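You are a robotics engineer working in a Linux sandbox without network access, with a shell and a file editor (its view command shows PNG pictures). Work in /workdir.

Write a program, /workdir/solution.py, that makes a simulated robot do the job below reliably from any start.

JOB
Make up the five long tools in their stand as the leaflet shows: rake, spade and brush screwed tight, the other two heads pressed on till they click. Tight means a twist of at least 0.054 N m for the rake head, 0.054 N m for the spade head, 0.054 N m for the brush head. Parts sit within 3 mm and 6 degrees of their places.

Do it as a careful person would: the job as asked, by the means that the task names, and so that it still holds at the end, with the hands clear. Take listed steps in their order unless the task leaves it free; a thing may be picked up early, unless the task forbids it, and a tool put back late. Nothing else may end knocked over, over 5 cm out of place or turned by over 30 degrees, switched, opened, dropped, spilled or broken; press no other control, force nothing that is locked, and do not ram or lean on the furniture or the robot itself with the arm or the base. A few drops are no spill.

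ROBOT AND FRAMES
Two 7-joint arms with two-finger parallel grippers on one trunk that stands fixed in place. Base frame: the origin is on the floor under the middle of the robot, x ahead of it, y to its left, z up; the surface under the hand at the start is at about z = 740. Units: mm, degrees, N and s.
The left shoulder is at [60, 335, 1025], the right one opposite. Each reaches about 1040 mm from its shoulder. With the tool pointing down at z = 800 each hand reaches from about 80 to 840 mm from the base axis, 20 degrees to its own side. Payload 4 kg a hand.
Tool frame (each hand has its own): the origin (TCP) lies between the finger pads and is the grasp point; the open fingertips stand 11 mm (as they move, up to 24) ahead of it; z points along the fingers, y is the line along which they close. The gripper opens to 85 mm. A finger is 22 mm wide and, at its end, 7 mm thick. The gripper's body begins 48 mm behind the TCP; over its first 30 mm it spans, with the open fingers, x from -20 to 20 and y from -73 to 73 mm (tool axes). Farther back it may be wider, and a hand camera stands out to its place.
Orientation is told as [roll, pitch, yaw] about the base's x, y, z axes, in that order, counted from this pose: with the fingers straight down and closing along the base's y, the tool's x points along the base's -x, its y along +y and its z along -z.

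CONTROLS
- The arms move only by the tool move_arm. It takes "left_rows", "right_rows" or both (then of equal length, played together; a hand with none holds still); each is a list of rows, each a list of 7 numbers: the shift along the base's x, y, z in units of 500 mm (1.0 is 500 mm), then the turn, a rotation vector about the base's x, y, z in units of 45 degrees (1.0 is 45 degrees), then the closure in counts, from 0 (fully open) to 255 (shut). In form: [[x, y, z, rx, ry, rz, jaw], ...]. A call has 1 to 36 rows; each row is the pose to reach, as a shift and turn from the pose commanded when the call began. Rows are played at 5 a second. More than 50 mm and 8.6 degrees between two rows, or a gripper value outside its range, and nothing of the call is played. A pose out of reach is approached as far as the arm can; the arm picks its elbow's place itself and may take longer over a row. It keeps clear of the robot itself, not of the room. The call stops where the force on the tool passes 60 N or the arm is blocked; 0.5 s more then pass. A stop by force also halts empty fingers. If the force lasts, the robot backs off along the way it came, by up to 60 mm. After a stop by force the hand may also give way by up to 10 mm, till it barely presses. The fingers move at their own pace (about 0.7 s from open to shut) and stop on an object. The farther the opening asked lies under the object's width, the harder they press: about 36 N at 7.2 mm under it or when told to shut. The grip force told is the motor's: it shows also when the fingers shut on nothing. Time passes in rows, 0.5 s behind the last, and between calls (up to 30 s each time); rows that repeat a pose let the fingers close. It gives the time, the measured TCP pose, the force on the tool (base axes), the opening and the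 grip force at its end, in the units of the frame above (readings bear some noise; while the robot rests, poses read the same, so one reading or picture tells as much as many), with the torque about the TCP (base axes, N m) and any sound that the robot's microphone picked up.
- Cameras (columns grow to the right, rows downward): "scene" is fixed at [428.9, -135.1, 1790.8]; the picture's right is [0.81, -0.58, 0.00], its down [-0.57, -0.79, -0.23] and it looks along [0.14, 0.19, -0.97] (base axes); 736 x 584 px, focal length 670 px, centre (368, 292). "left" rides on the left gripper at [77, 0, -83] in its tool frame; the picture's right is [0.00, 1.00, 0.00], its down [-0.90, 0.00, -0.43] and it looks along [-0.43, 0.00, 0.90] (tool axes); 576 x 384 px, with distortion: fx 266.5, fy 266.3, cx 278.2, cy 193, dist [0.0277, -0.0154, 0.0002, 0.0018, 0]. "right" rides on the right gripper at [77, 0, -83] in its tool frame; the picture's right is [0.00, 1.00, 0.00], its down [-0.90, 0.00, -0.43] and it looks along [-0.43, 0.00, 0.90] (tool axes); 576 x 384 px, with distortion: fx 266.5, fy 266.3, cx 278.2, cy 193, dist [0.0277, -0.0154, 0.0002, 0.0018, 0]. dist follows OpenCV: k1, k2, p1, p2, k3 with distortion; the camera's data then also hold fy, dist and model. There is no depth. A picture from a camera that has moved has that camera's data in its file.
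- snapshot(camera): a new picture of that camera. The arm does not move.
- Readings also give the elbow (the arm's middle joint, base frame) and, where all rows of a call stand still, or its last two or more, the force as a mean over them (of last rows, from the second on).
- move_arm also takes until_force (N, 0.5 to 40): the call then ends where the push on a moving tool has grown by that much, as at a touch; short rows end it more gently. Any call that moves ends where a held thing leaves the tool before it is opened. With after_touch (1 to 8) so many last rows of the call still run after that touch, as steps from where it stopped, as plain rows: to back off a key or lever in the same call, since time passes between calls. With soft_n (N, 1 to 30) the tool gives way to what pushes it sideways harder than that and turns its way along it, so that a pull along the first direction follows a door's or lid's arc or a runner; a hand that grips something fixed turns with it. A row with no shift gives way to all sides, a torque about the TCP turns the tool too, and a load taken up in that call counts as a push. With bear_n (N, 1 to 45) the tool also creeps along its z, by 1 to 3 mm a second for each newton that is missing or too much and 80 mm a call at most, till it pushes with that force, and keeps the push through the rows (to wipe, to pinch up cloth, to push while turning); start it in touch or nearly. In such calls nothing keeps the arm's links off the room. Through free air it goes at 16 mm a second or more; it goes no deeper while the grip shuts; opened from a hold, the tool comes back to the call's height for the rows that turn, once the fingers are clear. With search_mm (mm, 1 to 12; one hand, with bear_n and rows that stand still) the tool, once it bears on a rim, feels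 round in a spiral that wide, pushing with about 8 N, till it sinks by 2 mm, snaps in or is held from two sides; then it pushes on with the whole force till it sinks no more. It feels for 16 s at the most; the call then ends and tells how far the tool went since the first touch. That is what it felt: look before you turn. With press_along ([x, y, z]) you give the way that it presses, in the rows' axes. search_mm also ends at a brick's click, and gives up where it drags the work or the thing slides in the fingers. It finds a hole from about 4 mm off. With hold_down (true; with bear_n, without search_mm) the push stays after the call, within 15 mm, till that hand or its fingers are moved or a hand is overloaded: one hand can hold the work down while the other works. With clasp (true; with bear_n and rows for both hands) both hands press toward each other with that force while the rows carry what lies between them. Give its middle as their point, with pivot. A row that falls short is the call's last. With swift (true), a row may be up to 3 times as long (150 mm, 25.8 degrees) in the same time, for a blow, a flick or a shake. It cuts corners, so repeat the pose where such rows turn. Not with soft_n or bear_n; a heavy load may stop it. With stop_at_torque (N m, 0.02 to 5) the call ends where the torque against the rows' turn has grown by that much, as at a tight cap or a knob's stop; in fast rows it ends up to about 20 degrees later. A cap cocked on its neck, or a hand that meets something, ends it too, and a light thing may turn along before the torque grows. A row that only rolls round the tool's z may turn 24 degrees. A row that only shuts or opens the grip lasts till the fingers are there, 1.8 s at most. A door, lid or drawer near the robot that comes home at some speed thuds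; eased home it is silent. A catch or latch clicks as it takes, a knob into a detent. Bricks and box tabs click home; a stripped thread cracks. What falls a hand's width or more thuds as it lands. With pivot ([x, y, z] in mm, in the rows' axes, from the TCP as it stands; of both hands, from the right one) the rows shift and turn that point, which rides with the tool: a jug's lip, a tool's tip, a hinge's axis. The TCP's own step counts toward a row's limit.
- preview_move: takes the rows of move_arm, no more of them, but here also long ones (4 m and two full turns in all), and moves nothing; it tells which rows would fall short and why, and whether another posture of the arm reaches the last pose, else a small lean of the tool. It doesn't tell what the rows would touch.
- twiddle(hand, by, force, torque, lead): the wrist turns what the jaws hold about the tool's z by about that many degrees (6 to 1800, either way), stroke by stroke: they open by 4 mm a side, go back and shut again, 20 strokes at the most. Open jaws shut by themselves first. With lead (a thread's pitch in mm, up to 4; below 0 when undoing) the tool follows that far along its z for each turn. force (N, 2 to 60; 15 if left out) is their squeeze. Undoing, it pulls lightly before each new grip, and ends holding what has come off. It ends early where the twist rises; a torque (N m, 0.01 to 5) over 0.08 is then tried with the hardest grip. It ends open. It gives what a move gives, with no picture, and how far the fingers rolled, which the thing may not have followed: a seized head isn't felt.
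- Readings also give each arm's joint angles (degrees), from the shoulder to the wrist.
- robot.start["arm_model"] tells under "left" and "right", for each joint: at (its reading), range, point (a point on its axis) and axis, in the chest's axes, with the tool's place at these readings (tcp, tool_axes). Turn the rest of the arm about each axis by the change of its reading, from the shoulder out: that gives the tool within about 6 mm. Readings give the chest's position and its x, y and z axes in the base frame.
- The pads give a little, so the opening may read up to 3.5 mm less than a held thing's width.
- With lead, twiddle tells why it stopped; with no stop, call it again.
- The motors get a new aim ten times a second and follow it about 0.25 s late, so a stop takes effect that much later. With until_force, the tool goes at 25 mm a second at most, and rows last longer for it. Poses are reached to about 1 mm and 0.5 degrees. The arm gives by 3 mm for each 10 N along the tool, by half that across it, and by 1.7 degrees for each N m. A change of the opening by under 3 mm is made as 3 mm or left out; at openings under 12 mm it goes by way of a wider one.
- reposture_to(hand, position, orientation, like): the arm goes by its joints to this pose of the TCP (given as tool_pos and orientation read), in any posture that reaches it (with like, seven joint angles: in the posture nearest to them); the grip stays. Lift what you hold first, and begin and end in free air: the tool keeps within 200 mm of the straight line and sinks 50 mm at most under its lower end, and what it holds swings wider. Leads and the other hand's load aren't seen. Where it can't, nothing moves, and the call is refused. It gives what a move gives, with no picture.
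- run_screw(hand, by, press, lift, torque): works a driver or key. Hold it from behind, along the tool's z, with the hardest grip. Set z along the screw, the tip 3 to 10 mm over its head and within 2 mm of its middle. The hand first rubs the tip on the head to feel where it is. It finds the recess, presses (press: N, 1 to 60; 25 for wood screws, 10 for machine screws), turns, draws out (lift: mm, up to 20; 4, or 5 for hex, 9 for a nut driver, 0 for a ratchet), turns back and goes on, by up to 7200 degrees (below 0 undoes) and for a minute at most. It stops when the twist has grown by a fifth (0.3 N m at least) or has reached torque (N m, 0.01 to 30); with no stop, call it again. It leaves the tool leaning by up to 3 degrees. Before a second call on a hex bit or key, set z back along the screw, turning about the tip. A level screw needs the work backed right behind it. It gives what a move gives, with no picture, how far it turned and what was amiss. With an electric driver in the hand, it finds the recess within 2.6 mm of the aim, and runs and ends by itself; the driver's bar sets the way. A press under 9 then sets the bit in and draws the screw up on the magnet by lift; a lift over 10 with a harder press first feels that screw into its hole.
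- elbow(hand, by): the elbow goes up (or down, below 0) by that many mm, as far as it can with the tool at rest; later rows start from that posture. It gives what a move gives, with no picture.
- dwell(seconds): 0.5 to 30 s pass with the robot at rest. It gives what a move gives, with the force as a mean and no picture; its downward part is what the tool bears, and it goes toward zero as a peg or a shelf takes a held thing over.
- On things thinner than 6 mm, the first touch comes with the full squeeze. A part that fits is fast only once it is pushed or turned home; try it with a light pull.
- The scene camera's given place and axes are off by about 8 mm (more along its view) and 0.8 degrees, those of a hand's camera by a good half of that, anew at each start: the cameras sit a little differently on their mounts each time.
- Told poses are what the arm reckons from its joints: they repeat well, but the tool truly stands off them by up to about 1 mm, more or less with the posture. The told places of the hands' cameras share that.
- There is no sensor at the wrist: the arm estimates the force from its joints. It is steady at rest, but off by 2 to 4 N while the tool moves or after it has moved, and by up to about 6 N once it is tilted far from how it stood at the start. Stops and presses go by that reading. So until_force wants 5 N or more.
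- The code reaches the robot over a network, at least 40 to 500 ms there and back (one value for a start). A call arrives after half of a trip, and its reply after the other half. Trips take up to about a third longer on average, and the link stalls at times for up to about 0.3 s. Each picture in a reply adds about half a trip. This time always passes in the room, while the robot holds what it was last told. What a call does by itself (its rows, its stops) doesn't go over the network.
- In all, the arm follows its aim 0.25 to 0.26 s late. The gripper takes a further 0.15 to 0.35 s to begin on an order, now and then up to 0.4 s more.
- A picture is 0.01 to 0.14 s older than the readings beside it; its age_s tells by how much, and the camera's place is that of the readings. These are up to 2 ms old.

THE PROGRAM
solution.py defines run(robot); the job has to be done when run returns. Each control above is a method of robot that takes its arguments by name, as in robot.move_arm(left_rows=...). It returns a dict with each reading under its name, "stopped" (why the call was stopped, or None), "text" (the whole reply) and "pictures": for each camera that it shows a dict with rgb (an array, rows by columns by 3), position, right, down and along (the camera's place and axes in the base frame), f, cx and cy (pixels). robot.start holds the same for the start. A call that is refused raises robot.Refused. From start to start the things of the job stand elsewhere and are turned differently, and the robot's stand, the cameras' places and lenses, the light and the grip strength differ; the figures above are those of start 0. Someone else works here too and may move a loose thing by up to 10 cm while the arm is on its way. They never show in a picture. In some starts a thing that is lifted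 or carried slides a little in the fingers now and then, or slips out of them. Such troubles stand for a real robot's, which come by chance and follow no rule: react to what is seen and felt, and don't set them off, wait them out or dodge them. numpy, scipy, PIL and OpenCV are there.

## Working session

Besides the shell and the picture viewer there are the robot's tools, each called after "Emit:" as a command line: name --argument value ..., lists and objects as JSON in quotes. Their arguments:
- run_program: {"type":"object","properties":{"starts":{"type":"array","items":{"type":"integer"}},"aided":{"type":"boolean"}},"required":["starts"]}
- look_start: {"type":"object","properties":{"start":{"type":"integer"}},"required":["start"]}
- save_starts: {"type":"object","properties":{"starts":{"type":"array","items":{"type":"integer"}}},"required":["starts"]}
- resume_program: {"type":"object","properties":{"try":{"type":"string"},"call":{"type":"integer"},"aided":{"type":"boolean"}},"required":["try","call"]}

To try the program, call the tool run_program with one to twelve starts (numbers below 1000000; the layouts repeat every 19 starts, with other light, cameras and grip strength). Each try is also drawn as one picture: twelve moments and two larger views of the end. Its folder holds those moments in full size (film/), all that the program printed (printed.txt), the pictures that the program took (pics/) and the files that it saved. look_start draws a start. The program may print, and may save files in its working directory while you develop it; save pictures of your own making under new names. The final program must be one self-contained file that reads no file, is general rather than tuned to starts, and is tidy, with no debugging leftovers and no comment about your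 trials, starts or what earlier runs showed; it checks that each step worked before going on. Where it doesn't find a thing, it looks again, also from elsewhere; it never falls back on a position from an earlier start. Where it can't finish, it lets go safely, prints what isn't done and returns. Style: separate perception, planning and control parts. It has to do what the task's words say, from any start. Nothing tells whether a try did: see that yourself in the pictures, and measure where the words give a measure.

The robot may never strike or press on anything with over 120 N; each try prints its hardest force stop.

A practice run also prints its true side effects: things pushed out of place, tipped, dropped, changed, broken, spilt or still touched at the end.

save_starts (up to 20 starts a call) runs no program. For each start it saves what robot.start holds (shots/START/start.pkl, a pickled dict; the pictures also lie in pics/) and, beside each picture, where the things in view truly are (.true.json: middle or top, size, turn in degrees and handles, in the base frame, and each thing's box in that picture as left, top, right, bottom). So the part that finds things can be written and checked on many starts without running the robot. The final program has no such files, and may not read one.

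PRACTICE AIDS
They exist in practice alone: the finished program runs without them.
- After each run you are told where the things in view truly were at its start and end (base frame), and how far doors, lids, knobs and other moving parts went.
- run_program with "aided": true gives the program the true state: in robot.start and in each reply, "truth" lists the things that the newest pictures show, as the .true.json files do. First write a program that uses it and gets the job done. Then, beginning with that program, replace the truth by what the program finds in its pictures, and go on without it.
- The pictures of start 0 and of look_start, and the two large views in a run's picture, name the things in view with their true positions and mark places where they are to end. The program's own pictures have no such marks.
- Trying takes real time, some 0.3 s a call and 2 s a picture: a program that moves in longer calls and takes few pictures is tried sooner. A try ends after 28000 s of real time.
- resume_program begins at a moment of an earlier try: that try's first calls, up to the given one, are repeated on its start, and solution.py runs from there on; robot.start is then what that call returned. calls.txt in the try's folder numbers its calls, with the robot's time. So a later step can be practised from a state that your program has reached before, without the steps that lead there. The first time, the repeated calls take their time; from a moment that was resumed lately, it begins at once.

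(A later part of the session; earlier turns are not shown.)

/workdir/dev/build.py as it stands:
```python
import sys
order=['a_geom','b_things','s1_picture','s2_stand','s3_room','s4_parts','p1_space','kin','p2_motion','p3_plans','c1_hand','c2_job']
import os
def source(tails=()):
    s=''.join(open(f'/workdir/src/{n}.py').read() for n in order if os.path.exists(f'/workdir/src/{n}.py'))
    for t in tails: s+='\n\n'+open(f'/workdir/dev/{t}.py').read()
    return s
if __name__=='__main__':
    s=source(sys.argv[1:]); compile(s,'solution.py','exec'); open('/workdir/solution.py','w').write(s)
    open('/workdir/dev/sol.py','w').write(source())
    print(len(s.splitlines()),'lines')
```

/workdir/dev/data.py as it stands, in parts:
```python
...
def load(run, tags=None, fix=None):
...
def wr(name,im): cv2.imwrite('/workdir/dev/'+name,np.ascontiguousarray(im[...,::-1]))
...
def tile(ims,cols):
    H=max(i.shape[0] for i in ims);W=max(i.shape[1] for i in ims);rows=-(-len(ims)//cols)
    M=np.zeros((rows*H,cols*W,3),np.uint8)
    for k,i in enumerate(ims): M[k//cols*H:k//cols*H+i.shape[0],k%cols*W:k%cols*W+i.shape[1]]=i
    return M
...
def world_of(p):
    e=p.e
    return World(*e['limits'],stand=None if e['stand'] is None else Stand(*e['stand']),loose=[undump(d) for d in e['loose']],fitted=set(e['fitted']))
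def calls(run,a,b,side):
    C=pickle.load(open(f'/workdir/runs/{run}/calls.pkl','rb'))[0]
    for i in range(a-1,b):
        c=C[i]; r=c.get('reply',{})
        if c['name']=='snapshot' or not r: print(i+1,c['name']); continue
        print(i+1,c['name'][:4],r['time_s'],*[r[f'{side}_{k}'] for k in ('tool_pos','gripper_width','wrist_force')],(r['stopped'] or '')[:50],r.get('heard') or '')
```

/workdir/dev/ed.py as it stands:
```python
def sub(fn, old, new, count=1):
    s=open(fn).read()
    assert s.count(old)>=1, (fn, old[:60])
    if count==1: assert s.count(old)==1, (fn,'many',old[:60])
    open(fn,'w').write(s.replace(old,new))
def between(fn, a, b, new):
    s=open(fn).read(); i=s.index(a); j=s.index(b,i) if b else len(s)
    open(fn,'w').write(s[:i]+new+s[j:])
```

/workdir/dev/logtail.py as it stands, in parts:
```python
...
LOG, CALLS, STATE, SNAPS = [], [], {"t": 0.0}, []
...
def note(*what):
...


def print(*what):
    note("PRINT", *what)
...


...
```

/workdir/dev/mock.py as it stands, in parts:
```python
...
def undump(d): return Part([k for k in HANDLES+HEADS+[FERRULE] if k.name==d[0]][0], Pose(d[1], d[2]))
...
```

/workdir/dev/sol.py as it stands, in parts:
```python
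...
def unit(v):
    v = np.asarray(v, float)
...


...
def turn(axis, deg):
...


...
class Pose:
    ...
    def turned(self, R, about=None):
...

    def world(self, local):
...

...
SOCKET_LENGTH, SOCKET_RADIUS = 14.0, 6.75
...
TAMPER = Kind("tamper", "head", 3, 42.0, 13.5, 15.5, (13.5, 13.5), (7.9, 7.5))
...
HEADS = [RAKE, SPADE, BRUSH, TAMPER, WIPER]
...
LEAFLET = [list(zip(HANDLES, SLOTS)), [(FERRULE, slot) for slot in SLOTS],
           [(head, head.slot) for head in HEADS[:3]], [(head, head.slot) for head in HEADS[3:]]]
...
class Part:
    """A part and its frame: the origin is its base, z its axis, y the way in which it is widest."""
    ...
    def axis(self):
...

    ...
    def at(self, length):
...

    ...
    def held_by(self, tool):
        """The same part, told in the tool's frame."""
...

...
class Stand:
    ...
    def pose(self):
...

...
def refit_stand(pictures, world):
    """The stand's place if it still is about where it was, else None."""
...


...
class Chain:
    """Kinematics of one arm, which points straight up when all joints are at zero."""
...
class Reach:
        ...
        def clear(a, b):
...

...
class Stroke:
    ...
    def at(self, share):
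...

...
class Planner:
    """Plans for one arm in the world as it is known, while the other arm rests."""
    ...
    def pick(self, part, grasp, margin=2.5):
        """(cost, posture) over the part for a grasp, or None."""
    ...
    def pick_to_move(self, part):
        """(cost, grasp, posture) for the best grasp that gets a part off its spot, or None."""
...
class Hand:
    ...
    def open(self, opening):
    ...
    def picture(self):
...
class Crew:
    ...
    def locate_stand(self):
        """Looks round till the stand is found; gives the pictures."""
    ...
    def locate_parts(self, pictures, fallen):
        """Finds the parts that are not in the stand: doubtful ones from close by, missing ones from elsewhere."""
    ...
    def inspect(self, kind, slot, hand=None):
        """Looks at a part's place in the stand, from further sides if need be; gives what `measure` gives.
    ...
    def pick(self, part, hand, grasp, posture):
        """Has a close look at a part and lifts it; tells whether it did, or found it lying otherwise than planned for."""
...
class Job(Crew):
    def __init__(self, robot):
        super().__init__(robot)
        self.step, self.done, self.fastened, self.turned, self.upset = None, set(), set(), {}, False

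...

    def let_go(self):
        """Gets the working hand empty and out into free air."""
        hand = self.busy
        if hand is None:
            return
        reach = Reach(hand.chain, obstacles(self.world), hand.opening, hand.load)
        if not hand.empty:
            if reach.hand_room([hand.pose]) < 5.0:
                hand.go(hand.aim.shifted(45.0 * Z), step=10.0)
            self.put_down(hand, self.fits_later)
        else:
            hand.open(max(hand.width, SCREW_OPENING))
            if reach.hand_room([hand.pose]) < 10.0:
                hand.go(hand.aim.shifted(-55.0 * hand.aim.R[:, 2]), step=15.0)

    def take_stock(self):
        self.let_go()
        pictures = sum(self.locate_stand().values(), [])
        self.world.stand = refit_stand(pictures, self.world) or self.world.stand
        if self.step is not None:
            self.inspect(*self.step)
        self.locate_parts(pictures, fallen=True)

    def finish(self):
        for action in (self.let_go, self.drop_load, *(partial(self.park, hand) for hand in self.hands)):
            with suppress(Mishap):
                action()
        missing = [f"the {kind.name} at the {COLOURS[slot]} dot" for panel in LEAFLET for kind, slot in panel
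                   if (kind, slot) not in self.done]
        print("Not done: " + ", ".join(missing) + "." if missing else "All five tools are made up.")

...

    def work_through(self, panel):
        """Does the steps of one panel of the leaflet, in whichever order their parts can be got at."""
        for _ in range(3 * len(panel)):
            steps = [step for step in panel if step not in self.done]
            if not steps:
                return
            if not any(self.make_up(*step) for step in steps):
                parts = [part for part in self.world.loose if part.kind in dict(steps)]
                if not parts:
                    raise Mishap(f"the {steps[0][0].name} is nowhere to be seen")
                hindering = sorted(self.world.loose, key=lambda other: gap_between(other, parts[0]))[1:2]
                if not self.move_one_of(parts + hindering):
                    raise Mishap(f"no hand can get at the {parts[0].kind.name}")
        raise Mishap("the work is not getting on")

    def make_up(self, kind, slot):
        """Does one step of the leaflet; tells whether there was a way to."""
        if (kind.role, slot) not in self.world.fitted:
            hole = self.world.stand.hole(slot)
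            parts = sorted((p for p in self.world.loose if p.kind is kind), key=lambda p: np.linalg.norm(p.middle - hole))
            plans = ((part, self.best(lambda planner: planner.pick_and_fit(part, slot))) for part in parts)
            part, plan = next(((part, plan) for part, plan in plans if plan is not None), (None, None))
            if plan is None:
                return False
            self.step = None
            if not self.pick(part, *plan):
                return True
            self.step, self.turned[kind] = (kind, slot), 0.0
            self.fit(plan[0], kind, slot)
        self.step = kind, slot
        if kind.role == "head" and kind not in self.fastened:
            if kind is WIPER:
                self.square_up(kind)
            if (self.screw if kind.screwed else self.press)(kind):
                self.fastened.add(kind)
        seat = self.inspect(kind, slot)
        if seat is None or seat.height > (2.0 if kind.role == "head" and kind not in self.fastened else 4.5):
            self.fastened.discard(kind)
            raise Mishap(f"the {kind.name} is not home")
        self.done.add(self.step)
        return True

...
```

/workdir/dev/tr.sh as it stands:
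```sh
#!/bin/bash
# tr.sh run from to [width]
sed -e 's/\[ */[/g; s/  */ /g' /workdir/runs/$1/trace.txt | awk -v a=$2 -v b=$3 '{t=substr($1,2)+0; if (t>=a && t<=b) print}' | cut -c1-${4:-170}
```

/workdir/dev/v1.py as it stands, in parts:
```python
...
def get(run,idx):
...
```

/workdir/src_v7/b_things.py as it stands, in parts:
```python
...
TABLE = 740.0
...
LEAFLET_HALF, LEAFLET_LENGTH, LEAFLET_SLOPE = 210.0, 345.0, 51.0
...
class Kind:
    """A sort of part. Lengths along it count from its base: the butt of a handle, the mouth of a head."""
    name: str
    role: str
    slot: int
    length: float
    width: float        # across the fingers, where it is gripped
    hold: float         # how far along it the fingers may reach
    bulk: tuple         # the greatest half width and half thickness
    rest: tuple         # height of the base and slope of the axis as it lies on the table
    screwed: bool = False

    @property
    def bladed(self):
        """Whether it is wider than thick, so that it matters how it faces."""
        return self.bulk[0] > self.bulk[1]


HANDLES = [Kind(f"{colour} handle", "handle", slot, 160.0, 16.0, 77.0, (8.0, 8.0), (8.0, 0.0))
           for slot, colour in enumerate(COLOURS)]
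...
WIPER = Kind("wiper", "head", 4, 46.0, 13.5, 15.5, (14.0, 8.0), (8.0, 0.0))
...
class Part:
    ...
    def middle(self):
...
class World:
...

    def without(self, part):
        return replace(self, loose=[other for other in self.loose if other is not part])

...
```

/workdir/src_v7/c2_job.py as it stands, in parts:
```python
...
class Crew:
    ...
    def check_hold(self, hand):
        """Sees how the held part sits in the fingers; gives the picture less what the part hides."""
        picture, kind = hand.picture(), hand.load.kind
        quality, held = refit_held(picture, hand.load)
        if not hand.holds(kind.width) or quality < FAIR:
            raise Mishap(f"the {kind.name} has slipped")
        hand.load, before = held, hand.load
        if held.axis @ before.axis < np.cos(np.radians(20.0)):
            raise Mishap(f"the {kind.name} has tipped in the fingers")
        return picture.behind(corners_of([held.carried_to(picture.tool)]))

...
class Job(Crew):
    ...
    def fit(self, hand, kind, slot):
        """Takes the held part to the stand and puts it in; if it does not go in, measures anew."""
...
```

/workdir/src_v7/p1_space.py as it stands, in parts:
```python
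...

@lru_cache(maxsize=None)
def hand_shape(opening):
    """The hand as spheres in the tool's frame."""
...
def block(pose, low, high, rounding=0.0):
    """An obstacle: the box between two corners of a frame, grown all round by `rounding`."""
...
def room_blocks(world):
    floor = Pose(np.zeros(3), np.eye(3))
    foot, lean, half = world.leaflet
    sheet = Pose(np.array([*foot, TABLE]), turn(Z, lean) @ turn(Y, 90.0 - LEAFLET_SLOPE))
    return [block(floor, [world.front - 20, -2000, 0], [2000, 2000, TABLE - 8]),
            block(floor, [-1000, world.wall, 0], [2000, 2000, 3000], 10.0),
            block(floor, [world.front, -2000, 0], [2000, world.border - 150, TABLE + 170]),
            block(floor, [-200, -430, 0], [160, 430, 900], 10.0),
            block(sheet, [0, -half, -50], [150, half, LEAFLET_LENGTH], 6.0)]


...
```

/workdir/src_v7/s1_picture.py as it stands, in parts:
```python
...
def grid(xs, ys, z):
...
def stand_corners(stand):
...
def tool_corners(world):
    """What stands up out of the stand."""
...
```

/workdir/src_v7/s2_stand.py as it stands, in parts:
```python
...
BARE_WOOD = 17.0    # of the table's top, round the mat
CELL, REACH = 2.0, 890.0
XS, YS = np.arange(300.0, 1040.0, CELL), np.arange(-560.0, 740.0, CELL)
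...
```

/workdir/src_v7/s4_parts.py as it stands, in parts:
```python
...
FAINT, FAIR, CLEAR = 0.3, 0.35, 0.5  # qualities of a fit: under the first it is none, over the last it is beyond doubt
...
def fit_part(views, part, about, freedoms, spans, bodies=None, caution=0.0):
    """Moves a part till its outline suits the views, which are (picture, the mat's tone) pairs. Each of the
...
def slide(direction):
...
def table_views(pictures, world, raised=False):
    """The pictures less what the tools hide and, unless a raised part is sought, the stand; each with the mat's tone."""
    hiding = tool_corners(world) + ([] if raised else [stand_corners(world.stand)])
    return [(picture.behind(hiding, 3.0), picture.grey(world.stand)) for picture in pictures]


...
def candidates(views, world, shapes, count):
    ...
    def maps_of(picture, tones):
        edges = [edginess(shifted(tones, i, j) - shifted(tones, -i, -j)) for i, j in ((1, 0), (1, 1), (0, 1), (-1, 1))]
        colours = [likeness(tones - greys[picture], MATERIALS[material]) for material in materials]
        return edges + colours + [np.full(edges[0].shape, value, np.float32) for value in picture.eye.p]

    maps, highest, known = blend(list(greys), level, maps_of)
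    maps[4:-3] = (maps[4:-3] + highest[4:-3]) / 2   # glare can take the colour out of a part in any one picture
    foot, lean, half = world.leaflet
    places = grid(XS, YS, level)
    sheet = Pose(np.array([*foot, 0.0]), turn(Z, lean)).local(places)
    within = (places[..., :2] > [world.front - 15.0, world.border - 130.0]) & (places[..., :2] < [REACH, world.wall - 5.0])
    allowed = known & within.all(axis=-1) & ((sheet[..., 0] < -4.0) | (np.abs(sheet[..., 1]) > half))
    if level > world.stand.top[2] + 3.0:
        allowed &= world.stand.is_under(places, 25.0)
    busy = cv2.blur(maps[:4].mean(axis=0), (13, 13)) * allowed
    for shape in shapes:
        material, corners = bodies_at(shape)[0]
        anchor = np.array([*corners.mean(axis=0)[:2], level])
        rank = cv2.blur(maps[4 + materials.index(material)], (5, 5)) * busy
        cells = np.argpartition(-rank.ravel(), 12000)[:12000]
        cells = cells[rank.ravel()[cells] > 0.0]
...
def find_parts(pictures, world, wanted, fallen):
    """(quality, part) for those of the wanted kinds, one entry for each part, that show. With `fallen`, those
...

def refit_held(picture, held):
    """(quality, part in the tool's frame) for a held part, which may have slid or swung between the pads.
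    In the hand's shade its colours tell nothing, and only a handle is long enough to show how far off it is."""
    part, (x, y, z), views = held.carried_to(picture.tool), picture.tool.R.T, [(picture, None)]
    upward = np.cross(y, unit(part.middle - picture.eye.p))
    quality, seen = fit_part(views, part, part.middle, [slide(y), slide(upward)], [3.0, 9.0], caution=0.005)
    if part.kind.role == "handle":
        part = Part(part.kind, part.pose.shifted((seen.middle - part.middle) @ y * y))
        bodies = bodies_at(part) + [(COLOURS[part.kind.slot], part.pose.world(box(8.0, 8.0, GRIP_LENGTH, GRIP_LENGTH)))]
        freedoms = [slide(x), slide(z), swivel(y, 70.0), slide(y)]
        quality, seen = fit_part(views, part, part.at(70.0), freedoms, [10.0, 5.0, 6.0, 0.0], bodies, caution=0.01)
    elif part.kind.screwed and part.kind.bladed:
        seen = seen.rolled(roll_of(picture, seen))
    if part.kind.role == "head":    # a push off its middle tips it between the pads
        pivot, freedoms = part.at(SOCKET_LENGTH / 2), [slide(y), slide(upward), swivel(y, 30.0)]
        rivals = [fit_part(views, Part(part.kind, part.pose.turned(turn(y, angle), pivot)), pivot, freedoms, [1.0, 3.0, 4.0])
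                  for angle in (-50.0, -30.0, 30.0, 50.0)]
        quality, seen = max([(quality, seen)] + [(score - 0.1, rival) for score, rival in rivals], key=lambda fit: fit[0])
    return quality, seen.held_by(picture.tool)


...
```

View /workdir/dev/a.png

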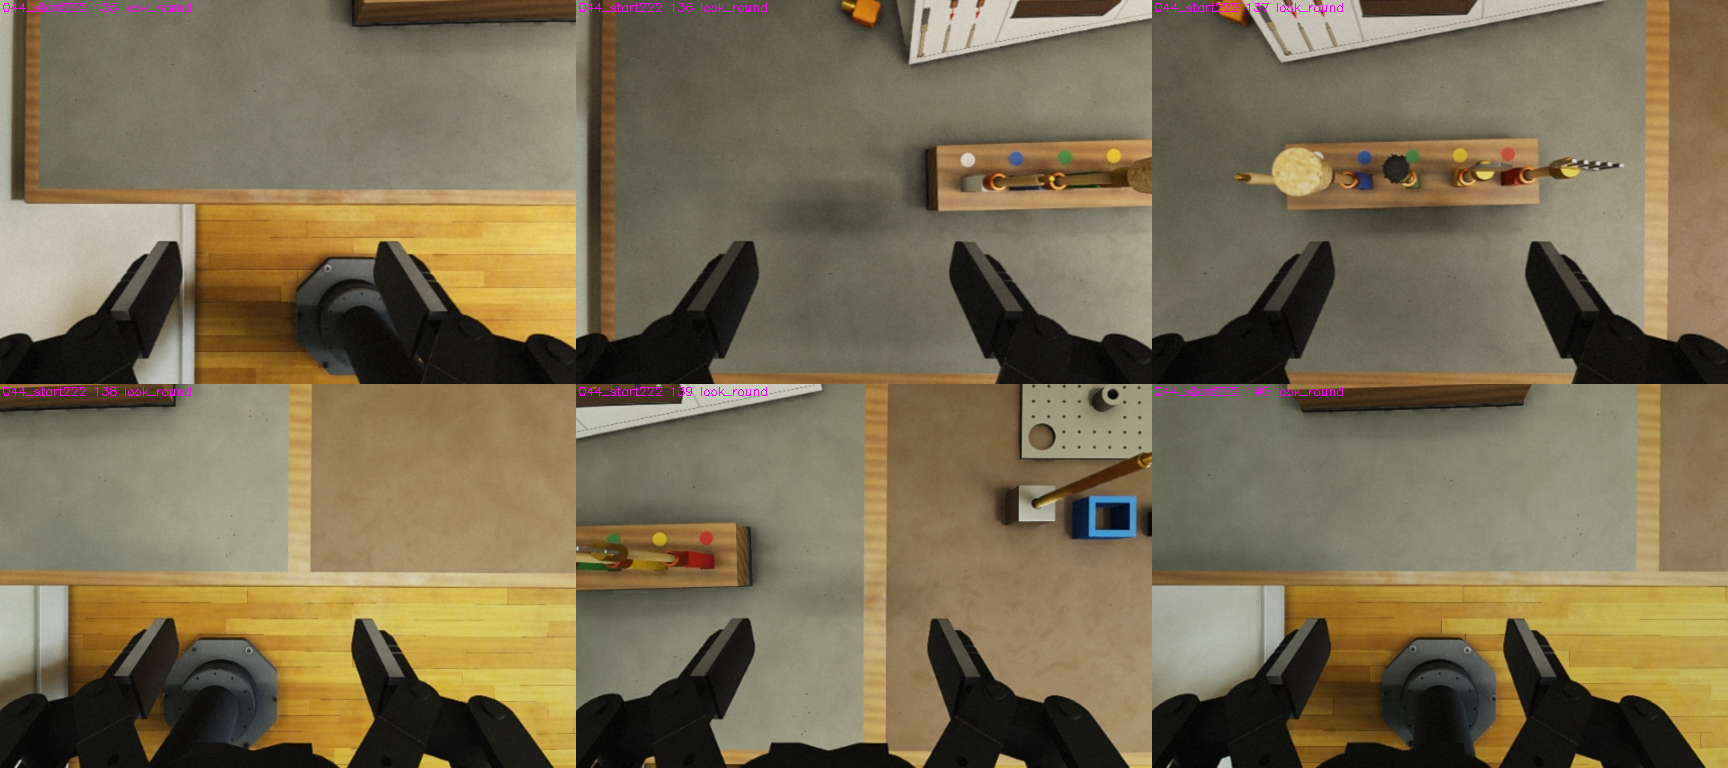

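```bash
cd /workdir; cp -r src src_v8; cd src; cat > /tmp/e1.py <<'EOF'
from ed import *
between('s4_parts.py','''    if part.kind.role == "head":    # a push off''','''    return quality, seen.held_by(picture.tool)''','''    if part.kind.role == "head":    # in poor light, a head counts as unmoved
        quality, seen = max([(quality, seen), (FAIR, part), *tipped_fits(picture, part)], key=lambda fit: fit[0])
''')
sub('s4_parts.py','''def refit_held(picture, held):''','''def tipped_fits(picture, head):
    """Yields (quality, part) for the ways in which a held head may have tipped between the pads, as far as they show
    clearly. The qualities are lessened, the more so the farther it would have tipped."""
    y, pivot = picture.tool.R[:, 1], head.at(SOCKET_LENGTH / 2)
    for angle in (*range(-100, -10, 10), *range(20, 70, 10)):
        part = Part(head.kind, head.pose.turned(turn(y, angle), pivot))
        freedoms = [slide(y), slide(np.cross(y, unit(part.middle - picture.eye.p)))]
        quality, part = fit_part([(picture, None)], part, pivot, freedoms, [3.0, 9.0], caution=0.005)
        if quality > CLEAR - 0.02:
            yield quality - 0.04 - 0.0005 * abs(angle), part


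def refit_held(picture, held):''')
sub('c2_job.py','if held.axis @ before.axis < np.cos(np.radians(20.0)):','if held.axis @ before.axis < np.cos(np.radians(19.0)):')
EOF
PYTHONPATH=../dev python /tmp/e1.py; cd ../dev; python build.py; cat > t86.py <<'EOF'
from v1 import *
import itertools
rows=pickle.load(open('tips.pkl','rb'))
n=0
for run,g in itertools.groupby([x for x in rows if x['run'][:3]>='026' and not (x['run']=='044_start216' and x['i']>80)],key=lambda x:x['run']):
    g=[x for x in g if x['seq']<3 or abs(x['a'])<9 and x['seq']<6]
    for x,p in zip(g,get(run,[x['i'] for x in g])):
        h=undump(x['held']); q,s=refit_held(p,h); n+=1
        ang=np.degrees(np.arccos(np.clip(s.axis@h.axis,-1,1)))
        if ang>5 or abs(x['a'])>9 or q<=FAIR: print(x['run'],x['kind'],x['i'],'true',x['a'],'est',round(ang),round(q,2))
print(n)
EOF
time python t86.py; cat t77.py
```

```text
2297 lines
028_start12 tamper 115 true -62.0 est 60 0.54
028_start12 tamper 146 true 17.0 est 0 0.66
028_start2 tamper 76 true 17.0 est 0 0.56
041_start12 rake 55 true -33.0 est 40 0.52
043_start200 brush 72 true -41.0 est 40 0.61
044_start216 tamper 78 true -2.0 est 0 0.35
044_start219 spade 84 true -19.0 est 20 0.51
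044_start219 spade 85 true -19.0 est 20 0.63
044_start219 spade 86 true -18.0 est 20 0.57
044_start222 spade 72 true -21.0 est 20 0.63
044_start222 spade 84 true -33.0 est 100 0.46
044_start222 wiper 116 true -78.0 est 40 0.45
044_start222 wiper 117 true -91.0 est 70 0.5
691
from v1 import *
import types
def variant(*subs):
    src=open('sol.py').read()
    for a,b in subs:
        assert a in src,a; src=src.replace(a,b)
    m=types.ModuleType('v'); sys.modules['v']=m; exec(src,m.__dict__); return m
def layout_truth():
    T={}
    for run in sorted(glob.glob('/workdir/runs/0[1-4]*_start*'),reverse=True):
        n=int(run.split('start')[1])%19
        if n in T or not os.path.exists(run+'/log.pkl'): continue
        L=pickle.load(open(run+'/log.pkl','rb'))
        if len(L)<12 or L[0].get('tag')!='look_round': continue
        ts={(t['name'],tuple(np.round(np.array(t['centre'])/8))):t for e in L[:6] for t in e['truth']}
        ts=[t for t in ts.values() if t['name'].split()[-1] in ('handle','ferrule','head')]
        if len(ts)>=15: T[n]=ts
    return T
if not os.path.exists('layouts.pkl'): pickle.dump(layout_truth(),open('layouts.pkl','wb'))
T=pickle.load(open('layouts.pkl','rb'))
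def cases(pattern):
    seen=set()
    for run in sorted(glob.glob(f'/workdir/runs/{pattern}_start*'),reverse=True):
        run=os.path.basename(run); n=int(run.split('start')[1])
        if n in seen or not os.path.exists(f'/workdir/runs/{run}/log.pkl'): continue
        L=pickle.load(open(f'/workdir/runs/{run}/log.pkl','rb'))
        if len(L)<12 or L[0].get('tag')!='look_round' or L[11]['tag']!='survey': continue
        seen.add(n); yield run,n
if __name__=='__main__':
    m=variant(*eval(sys.argv[2])) if len(sys.argv)>2 else sol
    wanted=[k for panel in m.LEAFLET for k,_ in panel]; Q=[]
    for run,n in cases(sys.argv[1]):
        pics=get(run,range(12)); st=world_of(pics[-1]).stand; res={}
        for side in ('right','left'):
            ps=[p for p in pics if p.side==side]
            for p in ps: p.correct(np.zeros(9))
            res[side]=calibrate(ps,st)
        st=mean_stand([r[1] for r in res.values()])
        for p in pics: p.correct(np.r_[res[p.side][0],st.top-res[p.side][1].top])
        w=m.find_limits(pics[:6],m.World(stand=st)); t=time.time()
        f=m.find_parts(pics[:6],w,wanted,False); t=time.time()-t
        bad=[f'{p.kind.name}:{q:.2f}' for q,p in f if n%19 in T and min(np.linalg.norm(p.middle-t['centre']) for t in T[n%19] if t['name'][:3]==p.kind.name[:3])>5]
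        low=[f'{p.kind.name[:3]}:{q:.2f}' for q,p in f if q<0.5]; Q+=[q for q,_ in f]
        if bad or low or len(f)<15: print(run,len(f),'WRONG' if bad else '',bad or '',low,f'{t:.1f}s',flush=True)
    print(len(Q)//15,'runs',sorted(T),np.mean(Q).round(3),f'{t:.1f}s')
real	1m21.251s
user	1m21.210s
sys	0m0.216s
```

```bash
cd /workdir/src; cat > /tmp/e2.py <<'EOF'
from ed import *
sub('s4_parts.py','quality - 0.04 - 0.0005 * abs(angle)','quality - 0.035 - 0.0007 * abs(angle)')
sub('b_things.py','''    def without(self, part):''','''    @property
    def sheet(self):
        """The leaflet's frame: the origin is the middle of its foot, z leads up its face and x into it."""
        foot, lean, _ = self.leaflet
        return Pose(np.array([*foot, TABLE]), turn(Z, lean) @ turn(Y, 90.0 - LEAFLET_SLOPE))

    def without(self, part):''')
sub('p1_space.py','''    floor = Pose(np.zeros(3), np.eye(3))
    foot, lean, half = world.leaflet
    sheet = Pose(np.array([*foot, TABLE]), turn(Z, lean) @ turn(Y, 90.0 - LEAFLET_SLOPE))
''','''    floor, half = Pose(np.zeros(3), np.eye(3)), world.leaflet[2]
''')
sub('p1_space.py','block(sheet, [0, -half, -50]','block(world.sheet, [0, -half, -50]')
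sub('s4_parts.py','''    """The pictures less what the tools hide and, unless a raised part is sought, the stand; each with the mat's tone."""
    hiding = tool_corners(world) + ([] if raised else [stand_corners(world.stand)])
''','''    """The pictures less what the tools, the leaflet and, unless a raised part is sought, the stand hide; each with
    the mat's tone."""
    hiding = tool_corners(world) + [leaflet_points(world)] + ([] if raised else [stand_corners(world.stand)])
''')
sub('s1_picture.py','''@lru_cache(maxsize=None)
def bodies_of(kind):''','''def leaflet_points(world):
    across, up = np.meshgrid(np.linspace(-1.0, 1.0, 21) * world.leaflet[2], np.linspace(0.0, LEAFLET_LENGTH, 18))
    return world.sheet.world(across.reshape(-1, 1) * Y + up.reshape(-1, 1) * Z)


@lru_cache(maxsize=None)
def bodies_of(kind):''')
between('s4_parts.py','''    foot, lean, half = world.leaflet
    places = grid''','''    if level > world.stand.top[2] + 3.0:''','''    places = grid(XS, YS, level)
    within = (places[..., :2] > [world.front - 15.0, world.border - 130.0]) & (places[..., :2] < [REACH, world.wall - 5.0])
    allowed = known & within.all(axis=-1)
''')
sub('s2_stand.py','CELL, REACH = 2.0, 890.0','CELL, REACH = 2.0, 1000.0')
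EOF
PYTHONPATH=../dev python /tmp/e2.py; cd ../dev; python build.py; cat > t87.py <<'EOF'
from v1 import *
ims=[]
for run,idx in (('044_start222',[136,137,139]),('044_start216',[1,2,4]),('044_start213',[1,2,4])):
    pics=get(run,idx); w=world_of(get(run,[60])[0]); w.fitted=set() if run!='044_start222' else world_of(pics[0]).fitted
    for p,_ in table_views(pics,w):
        ims.append((p.rgb*(0.4+0.6*p.clear[...,None])).astype(np.uint8))
wr('a.png',tile(ims,3))
pics=get('044_start222',range(135,141)); w=world_of(pics[0])
f=find_parts(pics,w,[WIPER],True); print([(round(q,2),p.middle.round()) for q,p in f])
EOF
python t87.py; (time python t77.py '04[134]') 2>&1 | tail -20
```

```text
2305 lines
[(0.65, array([952., 293., 748.]))]
044_start209 15   ['yel:0.49'] 4.6s
043_start198 15   ['yel:0.48'] 4.5s
041_start10 15   ['fer:0.49'] 4.9s
30 runs [0, 1, 2, 3, 4, 5, 6, 7, 8, 9, 10, 11, 12, 13, 14, 15, 16, 17, 18] 0.644 4.9s

real	2m51.839s
user	2m52.626s
sys	0m1.333s
```

View /workdir/dev/a.png

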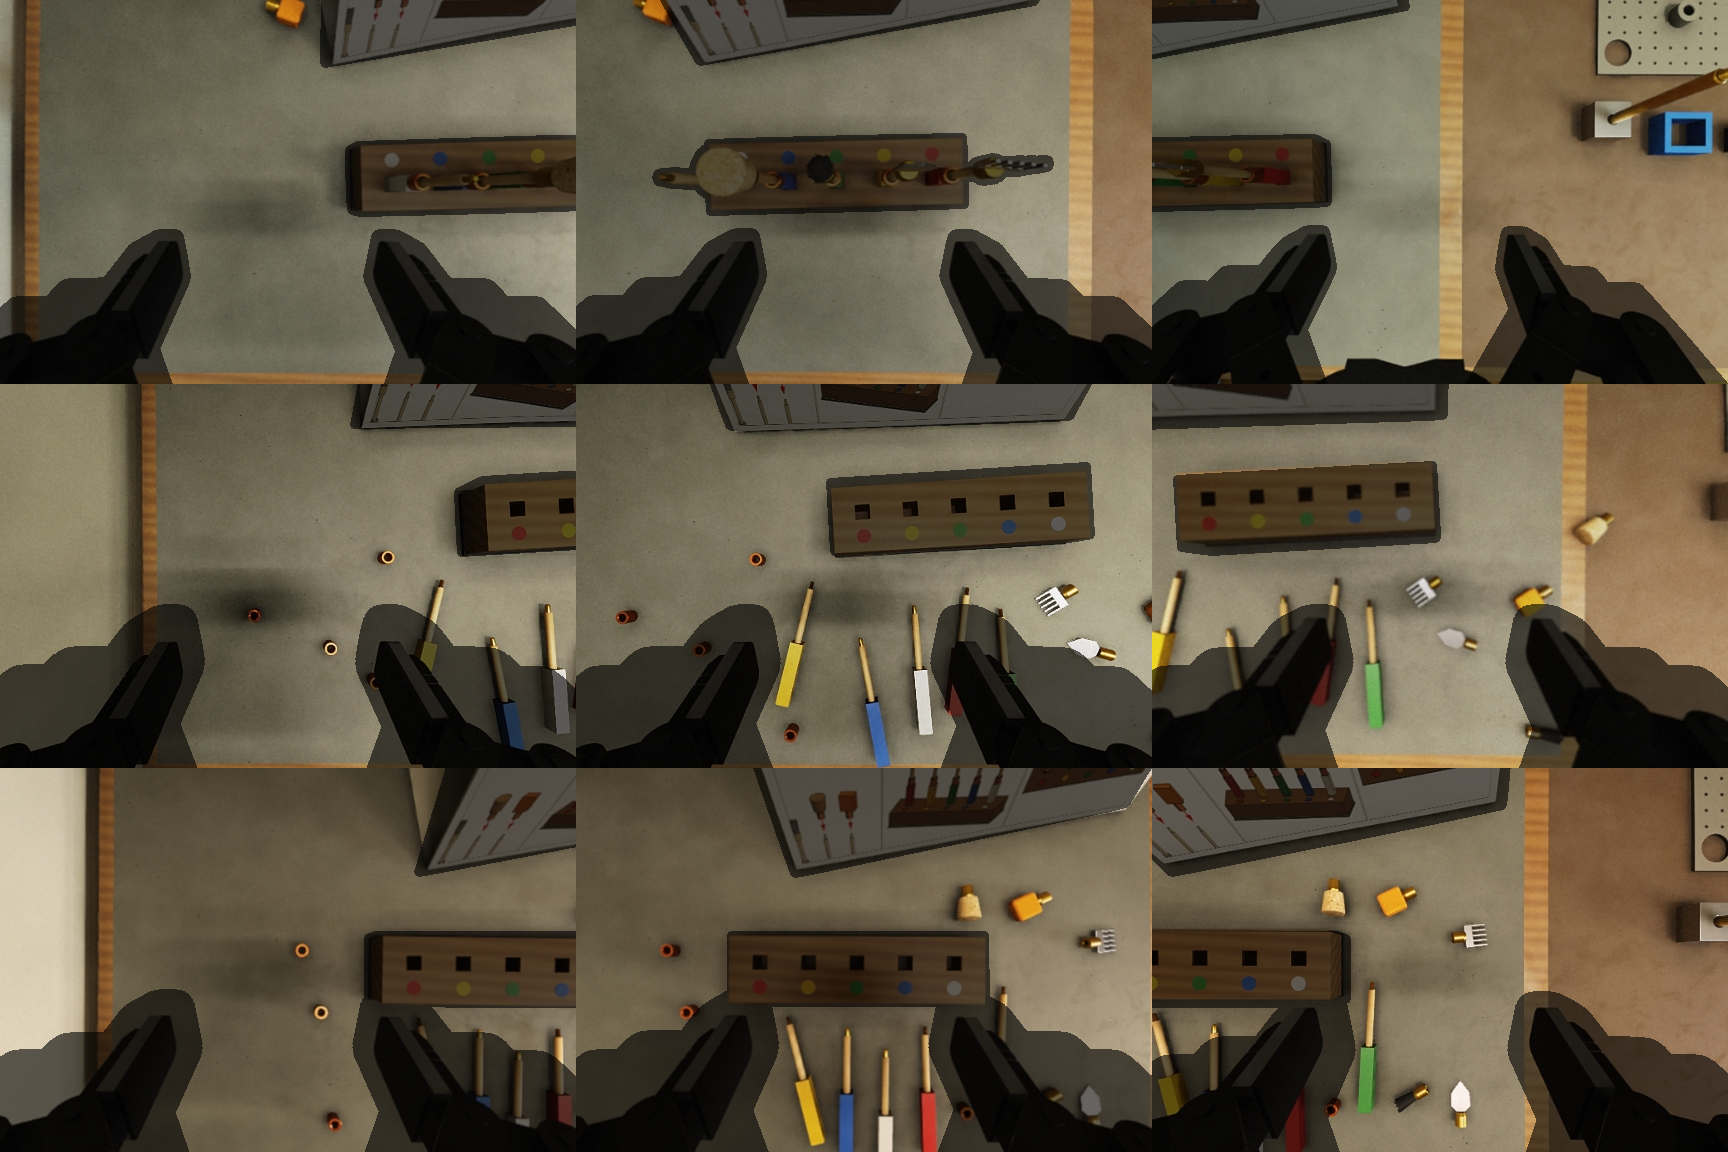

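```bash
cd /workdir/src; cat > /tmp/e3.py <<'EOF'
from ed import *
f='c2_job.py'
between(f,'''        self.step, self.done, self.fastened, self.turned''','''    def let_go(self):''','''        self.begun, self.done, self.fastened, self.turned = set(), set(), set(), {}
        self.slot, self.upset = None, False     # the tool that is being worked on; whether a mishap is still to be mended

    def run(self):
        try:
            self.persist(self.survey, self.let_go, 4)
            with suppress(GivenUp):
                self.persist(self.clear_the_way, self.take_stock, 4)
            self.persist(self.follow_leaflet, self.take_stock, 30)
        except GivenUp:
            print("Giving up.")
        finally:
            self.finish()

    def persist(self, action, recover, tries):
        """Does something; after each mishap it recovers and goes on, unless the same one keeps holding the work up."""
        setbacks = []
        for _ in range(tries):
            try:
                if self.upset:
                    recover()
                    self.upset = False
                return action()
            except Mishap as mishap:
                print(f"Setback: {mishap}.")
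                setbacks.append((str(mishap), len(self.done)))
                self.upset = True
            if setbacks.count(setbacks[-1]) == 4:
                break
        raise GivenUp

''')
between(f,'''    def take_stock(self):''','''    def finish(self):''','''    def take_stock(self):
        """Frees the hand, looks over the tool that was being worked on, and finds the loose parts anew."""
        self.let_go()
        pictures = sum(self.locate_stand().values(), [])
        self.world.stand = refit_stand(pictures, self.world) or self.world.stand
        for kind, slot in chain(*LEAFLET):
            if slot == self.slot and (kind, slot) in self.begun and self.inspect(kind, slot) is None:
                self.done.discard((kind, slot))
                self.fastened.discard(kind)
        self.locate_parts(pictures, fallen=True)

''')
sub(f,'''    def work_through(self, panel):''','''    def follow_leaflet(self):
        for panel in LEAFLET:
            self.work_through(panel)

    def work_through(self, panel):''')
sub(f,'''            self.step = None
            if not self.pick(part, *plan):
                return True
            self.step, self.turned[kind] = (kind, slot), 0.0
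            self.fit(plan[0], kind, slot)
        self.step = kind, slot
''','''            self.slot = None
            if not self.pick(part, *plan):
                return True
            self.slot, self.turned[kind] = slot, 0.0
            self.begun.add((kind, slot))
            self.fit(plan[0], kind, slot)
        self.slot = slot
''')
sub(f,'self.done.add(self.step)','self.done.add((kind, slot))')
EOF
PYTHONPATH=../dev python /tmp/e3.py; cd ../dev; grep -n "\.step\b" *.py ../src/*.py | grep -v "^sol.py\|^res" | cut -c1-160; cat mkres.py; sed -n 140,200p logtail.py
```

```text
logtail.py:127:        job = STATE["job"]; note("twist", job.step[0].name, job.turned[job.step[0]], round(STATE["twist"] - t, 3))
sol_old.py:2008:        self.step, self.done, self.fastened, self.turned, self.upset = None, set(), set(), {}, False
sol_old.py:2058:        if self.step is not None:
sol_old.py:2059:            self.inspect(*self.step)
sol_old.py:2129:            self.step = None
sol_old.py:2132:            self.step, self.turned[kind] = (kind, slot), 0.0
sol_old.py:2134:        self.step = kind, slot
sol_old.py:2144:        self.done.add(self.step)
# mkres.py run:kindname[:n] ... -> tail res.py; prints the calls to resume at
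import sys,pickle,base64,zlib
out=[]
for a in sys.argv[1:]:
    run,name,*n=a.split(':'); n=int(n[0]) if n else 0
    C,S,arm=pickle.load(open(f'/workdir/runs/{run}/calls.pkl','rb'))
    lines=[l for l in open(f'/workdir/runs/{run}/trace.txt') if '] make_up' in l]
    idx=[i for i,l in enumerate(lines) if f'make_up {name}' in l][n]
    s=S[idx]; c=s['call']
    while C[c-1]['name']=='snapshot': c-=1
    r=C[c-1]['reply']
    refused=sum('refused' in x for x in C[:c])
    c-=refused; print(run,name,"call",c,'refused before',refused,open(f'/workdir/runs/{run}/calls.txt').read().splitlines()[c-1],r['time_s'])
    out.append((r['left_joint angles']+r['right_joint angles'],s,arm))
blob=base64.b64encode(zlib.compress(pickle.dumps(out))).decode()
open('res.py','w').write(f'''import base64, zlib
RES = pickle.loads(zlib.decompress(base64.b64decode("{blob}")))
def undump(d):
    return None if d is None else Part([k for k in HANDLES+HEADS+[FERRULE] if k.name==d[0]][0], Pose(d[1], d[2]))
def _survey(self):
    e = STATE["snap"]
    self.world = World(*e["limits"], stand=Stand(*e["stand"]), loose=[undump(d) for d in e["loose"]], fitted=set(e["fitted"]))
    self.done = {{(k, s) for panel in LEAFLET for k, s in panel if (k.name, s) in e["done"]}}
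    for h in self.hands:
        d = e["hands"][h.side]; h.jaw, h.opening = d["jaw"], d["opening"]; h.correct(d["fix"])
        if e["busy"] == h.side: self.busy = h
Job.survey = _survey
Job.clear_the_way = lambda self: None
_run1 = run
def run(robot):
    q = np.array(robot.start["left_joint angles"] + robot.start["right_joint angles"])
    _, STATE["snap"], arm = min(RES, key=lambda r: np.abs(q - r[0]).sum())
    robot.start["arm_model"] = robot.start.get("arm_model") or arm
    _run1(robot)
''')


Hand.swing = _swing
_init0 = Job.__init__


def _init(self, robot):
    STATE["job"] = self
    _init0(self, robot)


Job.__init__ = _init
_run0 = run


def run(robot):
    try:
        _run0(Spy(robot))
    except Exception:
        _print(traceback.format_exc()[-1500:])
    finally:
        print(f"end, cpu {time.process_time() - _T0:.0f}, {len(LOG)} pictures")
        pickle.dump(LOG, open("log.pkl", "wb"))
        pickle.dump((CALLS, SNAPS, robot.start.get("arm_model")), open("calls.pkl", "wb"))
```

```bash
cd /workdir/src; cat > /tmp/e4.py <<'EOF'
from ed import *
f='c2_job.py'
between(f,'''        self.begun, self.done, self.fastened, self.turned''','''    def run(self):''','''        self.begun, self.done, self.fastened, self.turned, self.upset = set(), set(), set(), {}, False

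''')
sub(f,'''looks over the tool that was being worked on''','''looks over the tools whose work was broken off''')
sub(f,'''        for kind, slot in chain(*LEAFLET):
            if slot == self.slot and''','''        slots = {slot for _, slot in self.begun - self.done}
        for kind, slot in chain(*LEAFLET):
            if slot in slots and''')
sub(f,'''            self.slot = None
''','')
sub(f,'''            self.slot, self.turned[kind] = slot, 0.0
            self.begun.add((kind, slot))
            self.fit(plan[0], kind, slot)
        self.slot = slot
''','''            self.begun.add((kind, slot))
            self.turned[kind] = 0.0
            self.fit(plan[0], kind, slot)
''')
sub('../dev/logtail.py','''job = STATE["job"]; note("twist", job.step[0].name, job.turned[job.step[0]], round(STATE["twist"] - t, 3))''','''job = STATE["job"]; k = HEADS[STATE["task"][1]]; note("twist", k.name, job.turned[k], round(STATE["twist"] - t, 3))''')
sub('../dev/mkres.py','''    for h in self.hands:''','''    self.begun = set(self.done); self.fastened = {{k for k, _ in self.done if k.role == "head"}}
    for h in self.hands:''')
EOF
PYTHONPATH=../dev python /tmp/e4.py; cd ../dev; python build.py; cat > t88.py <<'EOF'
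from v1 import *
pics=get('044_start222',range(135,141)); w=world_of(pics[0])
f=find_parts(pics,w,[WIPER],True); w.loose=[f[0][1]]
arm=pickle.load(open('/workdir/runs/044_start222/calls.pkl','rb'))[2]
ch=Chain(arm['left'],np.array([0.1,0,1024.8])); q=np.array([j['at'] for j in arm['left']['joints']]) if 'joints' in arm['left'] else None
pl=Planner(ch,q,w); t=time.time(); r=pl.pick_to_move(f[0][1]); print(w.leaflet,r and (r[0],r[1].style),time.time()-t)
EOF
python t88.py; python mkres.py 044_start216:tamper 044_start222:wiper 044_start219:spade; ./tr.sh 044_start216 1544 1551; sed -n '801,806p' ../runs/044_start216/calls.txt; sed -n '980,983p' ../runs/044_start222/calls.txt
```

```text
2311 lines
(array([928.04703792,  24.        ]), np.float64(10.5), 220.0) None 0.48760247230529785
044_start216 tamper call 764 refused before 6 764 1497.7 s dwell 1497.7
044_start222 wiper call 961 refused before 4 961 1875.6 s dwell 1875.6
044_start219 spade call 643 refused before 8 643 1133.0 s dwell 1133.0
[1544s c801 p79] refit_held q 0.34 moved [-0.8 0.2 -0.5] 0.0deg w 14.0 err [1. -0.9 -2.9] tilt 0
[1544s c801 p79] PRINT Setback: the tamper has slipped.
[1544s c801 p79] take_stock cpu 24
[1546s c802 p79] put_down 
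[1549s c803 p79] heard snap
[1549s c803 p79] STOPPED reposture_to stopped (right hand): the held thing left the tool; the commanded pose is now the measured one
[1549s c803 p79] PRINT Setback: the right arm was stopped on its way.
[1549s c803 p79] take_stock cpu 25
[1550s c804 p79] heard thud
801 1556.7 s dwell
802 1556.8 s snapshot
803 1559.6 s reposture_to
804 1560.7 s dwell
805 1560.8 s snapshot
806 1563.0 s reposture_to
980 1902.5 s move_arm
981 1903.5 s move_arm
982 1906.1 s move_arm
983 1907.7 s move_arm
```

```bash
cd /workdir/dev; python mkres.py 044_start216:tamper; cat > up.py <<'EOF'
_survey1 = Job.survey
def _survey2(self):
    _survey1(self); self.begun.add((TAMPER, 3)); self.upset = True; self.busy = self.right; self.right.jaw = 255.0
Job.survey = _survey2
EOF
python build.py logtail res up; sed -n '795,799p' ../runs/044_start216/calls.txt
```

```text
044_start216 tamper call 764 refused before 6 764 1497.7 s dwell 1497.7
2504 lines
795 1544.5 s snapshot
796 1546.2 s move_arm
797 1549.0 s reposture_to
798 1550.4 s move_arm
799 1553.5 s reposture_to
```

Emit:
resume_program --try "044_start216" --call 797 --aided true

```text
start 216: the program ran to its end; ended at 1966 s after 231 calls; force stops 0; side effects: none; picture: runs/045_start216/film.png
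truly, at the start (base frame, mm): tool stand middle [800.0, -79.0, 761.0], turned -87.0 degrees; red tool handle middle [634.0, -92.0, 748.0], turned -97.0 degrees; ferrule middle [530.0, 122.0, 747.0], turned -116.0 degrees; yellow tool handle middle [644.0, 114.0, 748.0], turned -104.0 degrees; ferrule middle [750.0, 165.0, 747.0], turned -106.0 degrees; green tool handle middle [606.0, -149.0, 748.0], turned -86.0 degrees; ferrule middle [636.0, 236.0, 747.0], turned -68.0 degrees; blue tool handle middle [570.0, 20.0, 748.0], turned -80.0 degrees; ferrule middle [594.0, 181.0, 747.0], turned 63.0 degrees; white tool handle middle [611.0, -40.0, 748.0], turned -86.0 degrees; ferrule middle [678.0, 332.0, 747.0], turned 36.0 degrees; rake head middle [699.0, -216.0, 745.0], turned -145.0 degrees; spade head middle [635.0, -254.0, 745.0], turned 165.0 degrees; brush head middle [517.0, -363.0, 747.0], turned 166.0 degrees; tamper head middle [778.0, -426.0, 751.0], turned -52.0 degrees; wiper head middle [688.0, -352.0, 748.0], turned -147.0 degrees
truly, at the end (base frame, mm): tool stand middle [799.0, -79.0, 761.0], turned -87.0 degrees; red tool handle middle [801.0, 31.0, 830.0], turned -87.0 degrees; ferrule middle [806.0, -79.0, 837.0], turned -109.0 degrees; yellow tool handle middle [804.0, -24.0, 830.0], turned -87.0 degrees; ferrule middle [801.0, 31.0, 837.0], turned -160.0 degrees; green tool handle middle [807.0, -78.0, 830.0], turned -87.0 degrees; ferrule middle [810.0, -134.0, 837.0], turned -141.0 degrees; blue tool handle middle [810.0, -134.0, 830.0], turned -87.0 degrees; ferrule middle [804.0, -24.0, 837.0], turned 50.0 degrees; white tool handle middle [813.0, -189.0, 830.0], turned -87.0 degrees; ferrule middle [813.0, -189.0, 837.0], turned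 -20.0 degrees; rake head middle [801.0, 31.0, 922.0], turned 94.0 degrees; spade head middle [804.0, -24.0, 926.0], turned 93.0 degrees; brush head middle [807.0, -78.0, 920.0], turned -170.0 degrees; tamper head middle [883.0, -151.0, 752.0], turned -103.0 degrees; wiper head middle [813.0, -189.0, 923.0], turned 93.0 degrees
1738 Setback: no hand can get at the tamper.
1793 Setback: no hand can get at the tamper.
1864 Setback: no hand can get at the tamper.
1952 Setback: no hand can get at the tamper.
1952 Giving up.
1966 Not done: the tamper at the blue dot.
1966 end, cpu 39, 51 pictures
```

```bash
cd /workdir/dev; ./tr.sh 045_start216 1500 1740 150 | grep -v refit_stand | head -60
```

```text
[1598s c28 p7] refit_seated q 0.44 h 0.2 f 0.0 true err [-0.6 0.5 0.1] tilt 0 
[1601s c31 p8] refit_seated q 0.47 h -0.2 f 0.0 true err [-0.6 0.4 0.5] tilt 0 
[1603s c34 p9] refit_seated q 0.22 h 10.3 f 0.0 true err [-73.6 17.5 168.9] tilt 83 yaw -16
[1609s c38 p10] refit_seated q 0.23 h 5.2 f 0.0 true err [-73.7 17.6 168.6] tilt 83 yaw -16
[1609s c38 p10] find_parts 2/2 tam:0.64 wip:0.60
[1609s c38 p10] make_up tamper 3 cpu 3
[1609s c38 p10] make_up wiper 4 cpu 3
[1609s c38 p10] pick wiper [687. -352. 748.] right [0.0, 0.0, 6.0, 0.0, 1.0, 0.0, 0.0] 
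[1632s c47 p11] refit_loose q 0.63 moved [0.7 -1.1 0. ] err [-0.1 -0.9 0. ] tilt 90
[1639s c52 p11] fit wiper 4 
[1640s c54 p12] refit_held q 0.66 moved [1.4 -0.7 0.7] 0.0deg w 14.0 err [-0.6 0.4 -0.4] tilt 90
[1651s c59 p13] refit_held q 0.58 moved [-1. 1.7 -0.5] 0.0deg w 14.0 err [0.2 -0.5 -0. ] tilt 28
[1658s c63 p13] sink -> of 30.0 at 13.0 N: tcp [796.1 -187.7 906.6] f [0.4 3.3 -1.6] w 14.0 base z 903.6
[1659s c65 p14] refit_held q 0.64 moved [0.4 -0.1 0.2] 0.0deg w 14.0 err [0.9 0.2 0.3] tilt 0
[1662s c66 p14] heard snap
[1662s c66 p14] sink -> of 16.5 at 13.0 N: tcp [795.8 -188.3 905. ] f [-0.8 2.3 -3.2] w 14.0 base z 902.5
[1666s c69 p14] square_up 
[1676s c74 p15] refit_seated q 0.63 h 0.1 f -3.6 true err [-0.4 0.7 -0.5] tilt 0 yaw 0
[1686s c79 p16] refit_seated q 0.63 h -0.0 f -2.3 true err [-0.3 1. 0.4] tilt 0 yaw 0
[1686s c79 p16] press 
[1699s c85 p17] refit_seated q 0.63 h 0.4 f -6.4 true err [-0.1 0.8 -0.2] tilt 0 yaw 0
[1709s c89 p17] sink -> of 51.4 at 28.0 N: tcp [797.9 -189.3 960.4] f [-1.9 2.7 0.9] w 0.0
[1715s c91 p17] sink -> of 64.4 at 38.0 N: tcp [799.9 -188.2 959.7] f [-1.4 2.7 0.6] w 0.0
[1727s c98 p18] refit_seated q 0.63 h 0.2 f -3.2 true err [-0.6 0.8 -0.4] tilt 0 yaw 0
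[1738s c103 p19] refit_seated q 0.63 h 0.1 f -3.3 true err [-0.4 0.7 0. ] tilt 0 yaw 0
[1738s c103 p19] make_up tamper 3 cpu 6
[1738s c103 p19] PRINT Setback: no hand can get at the tamper.
[1738s c103 p19] take_stock cpu 6
```

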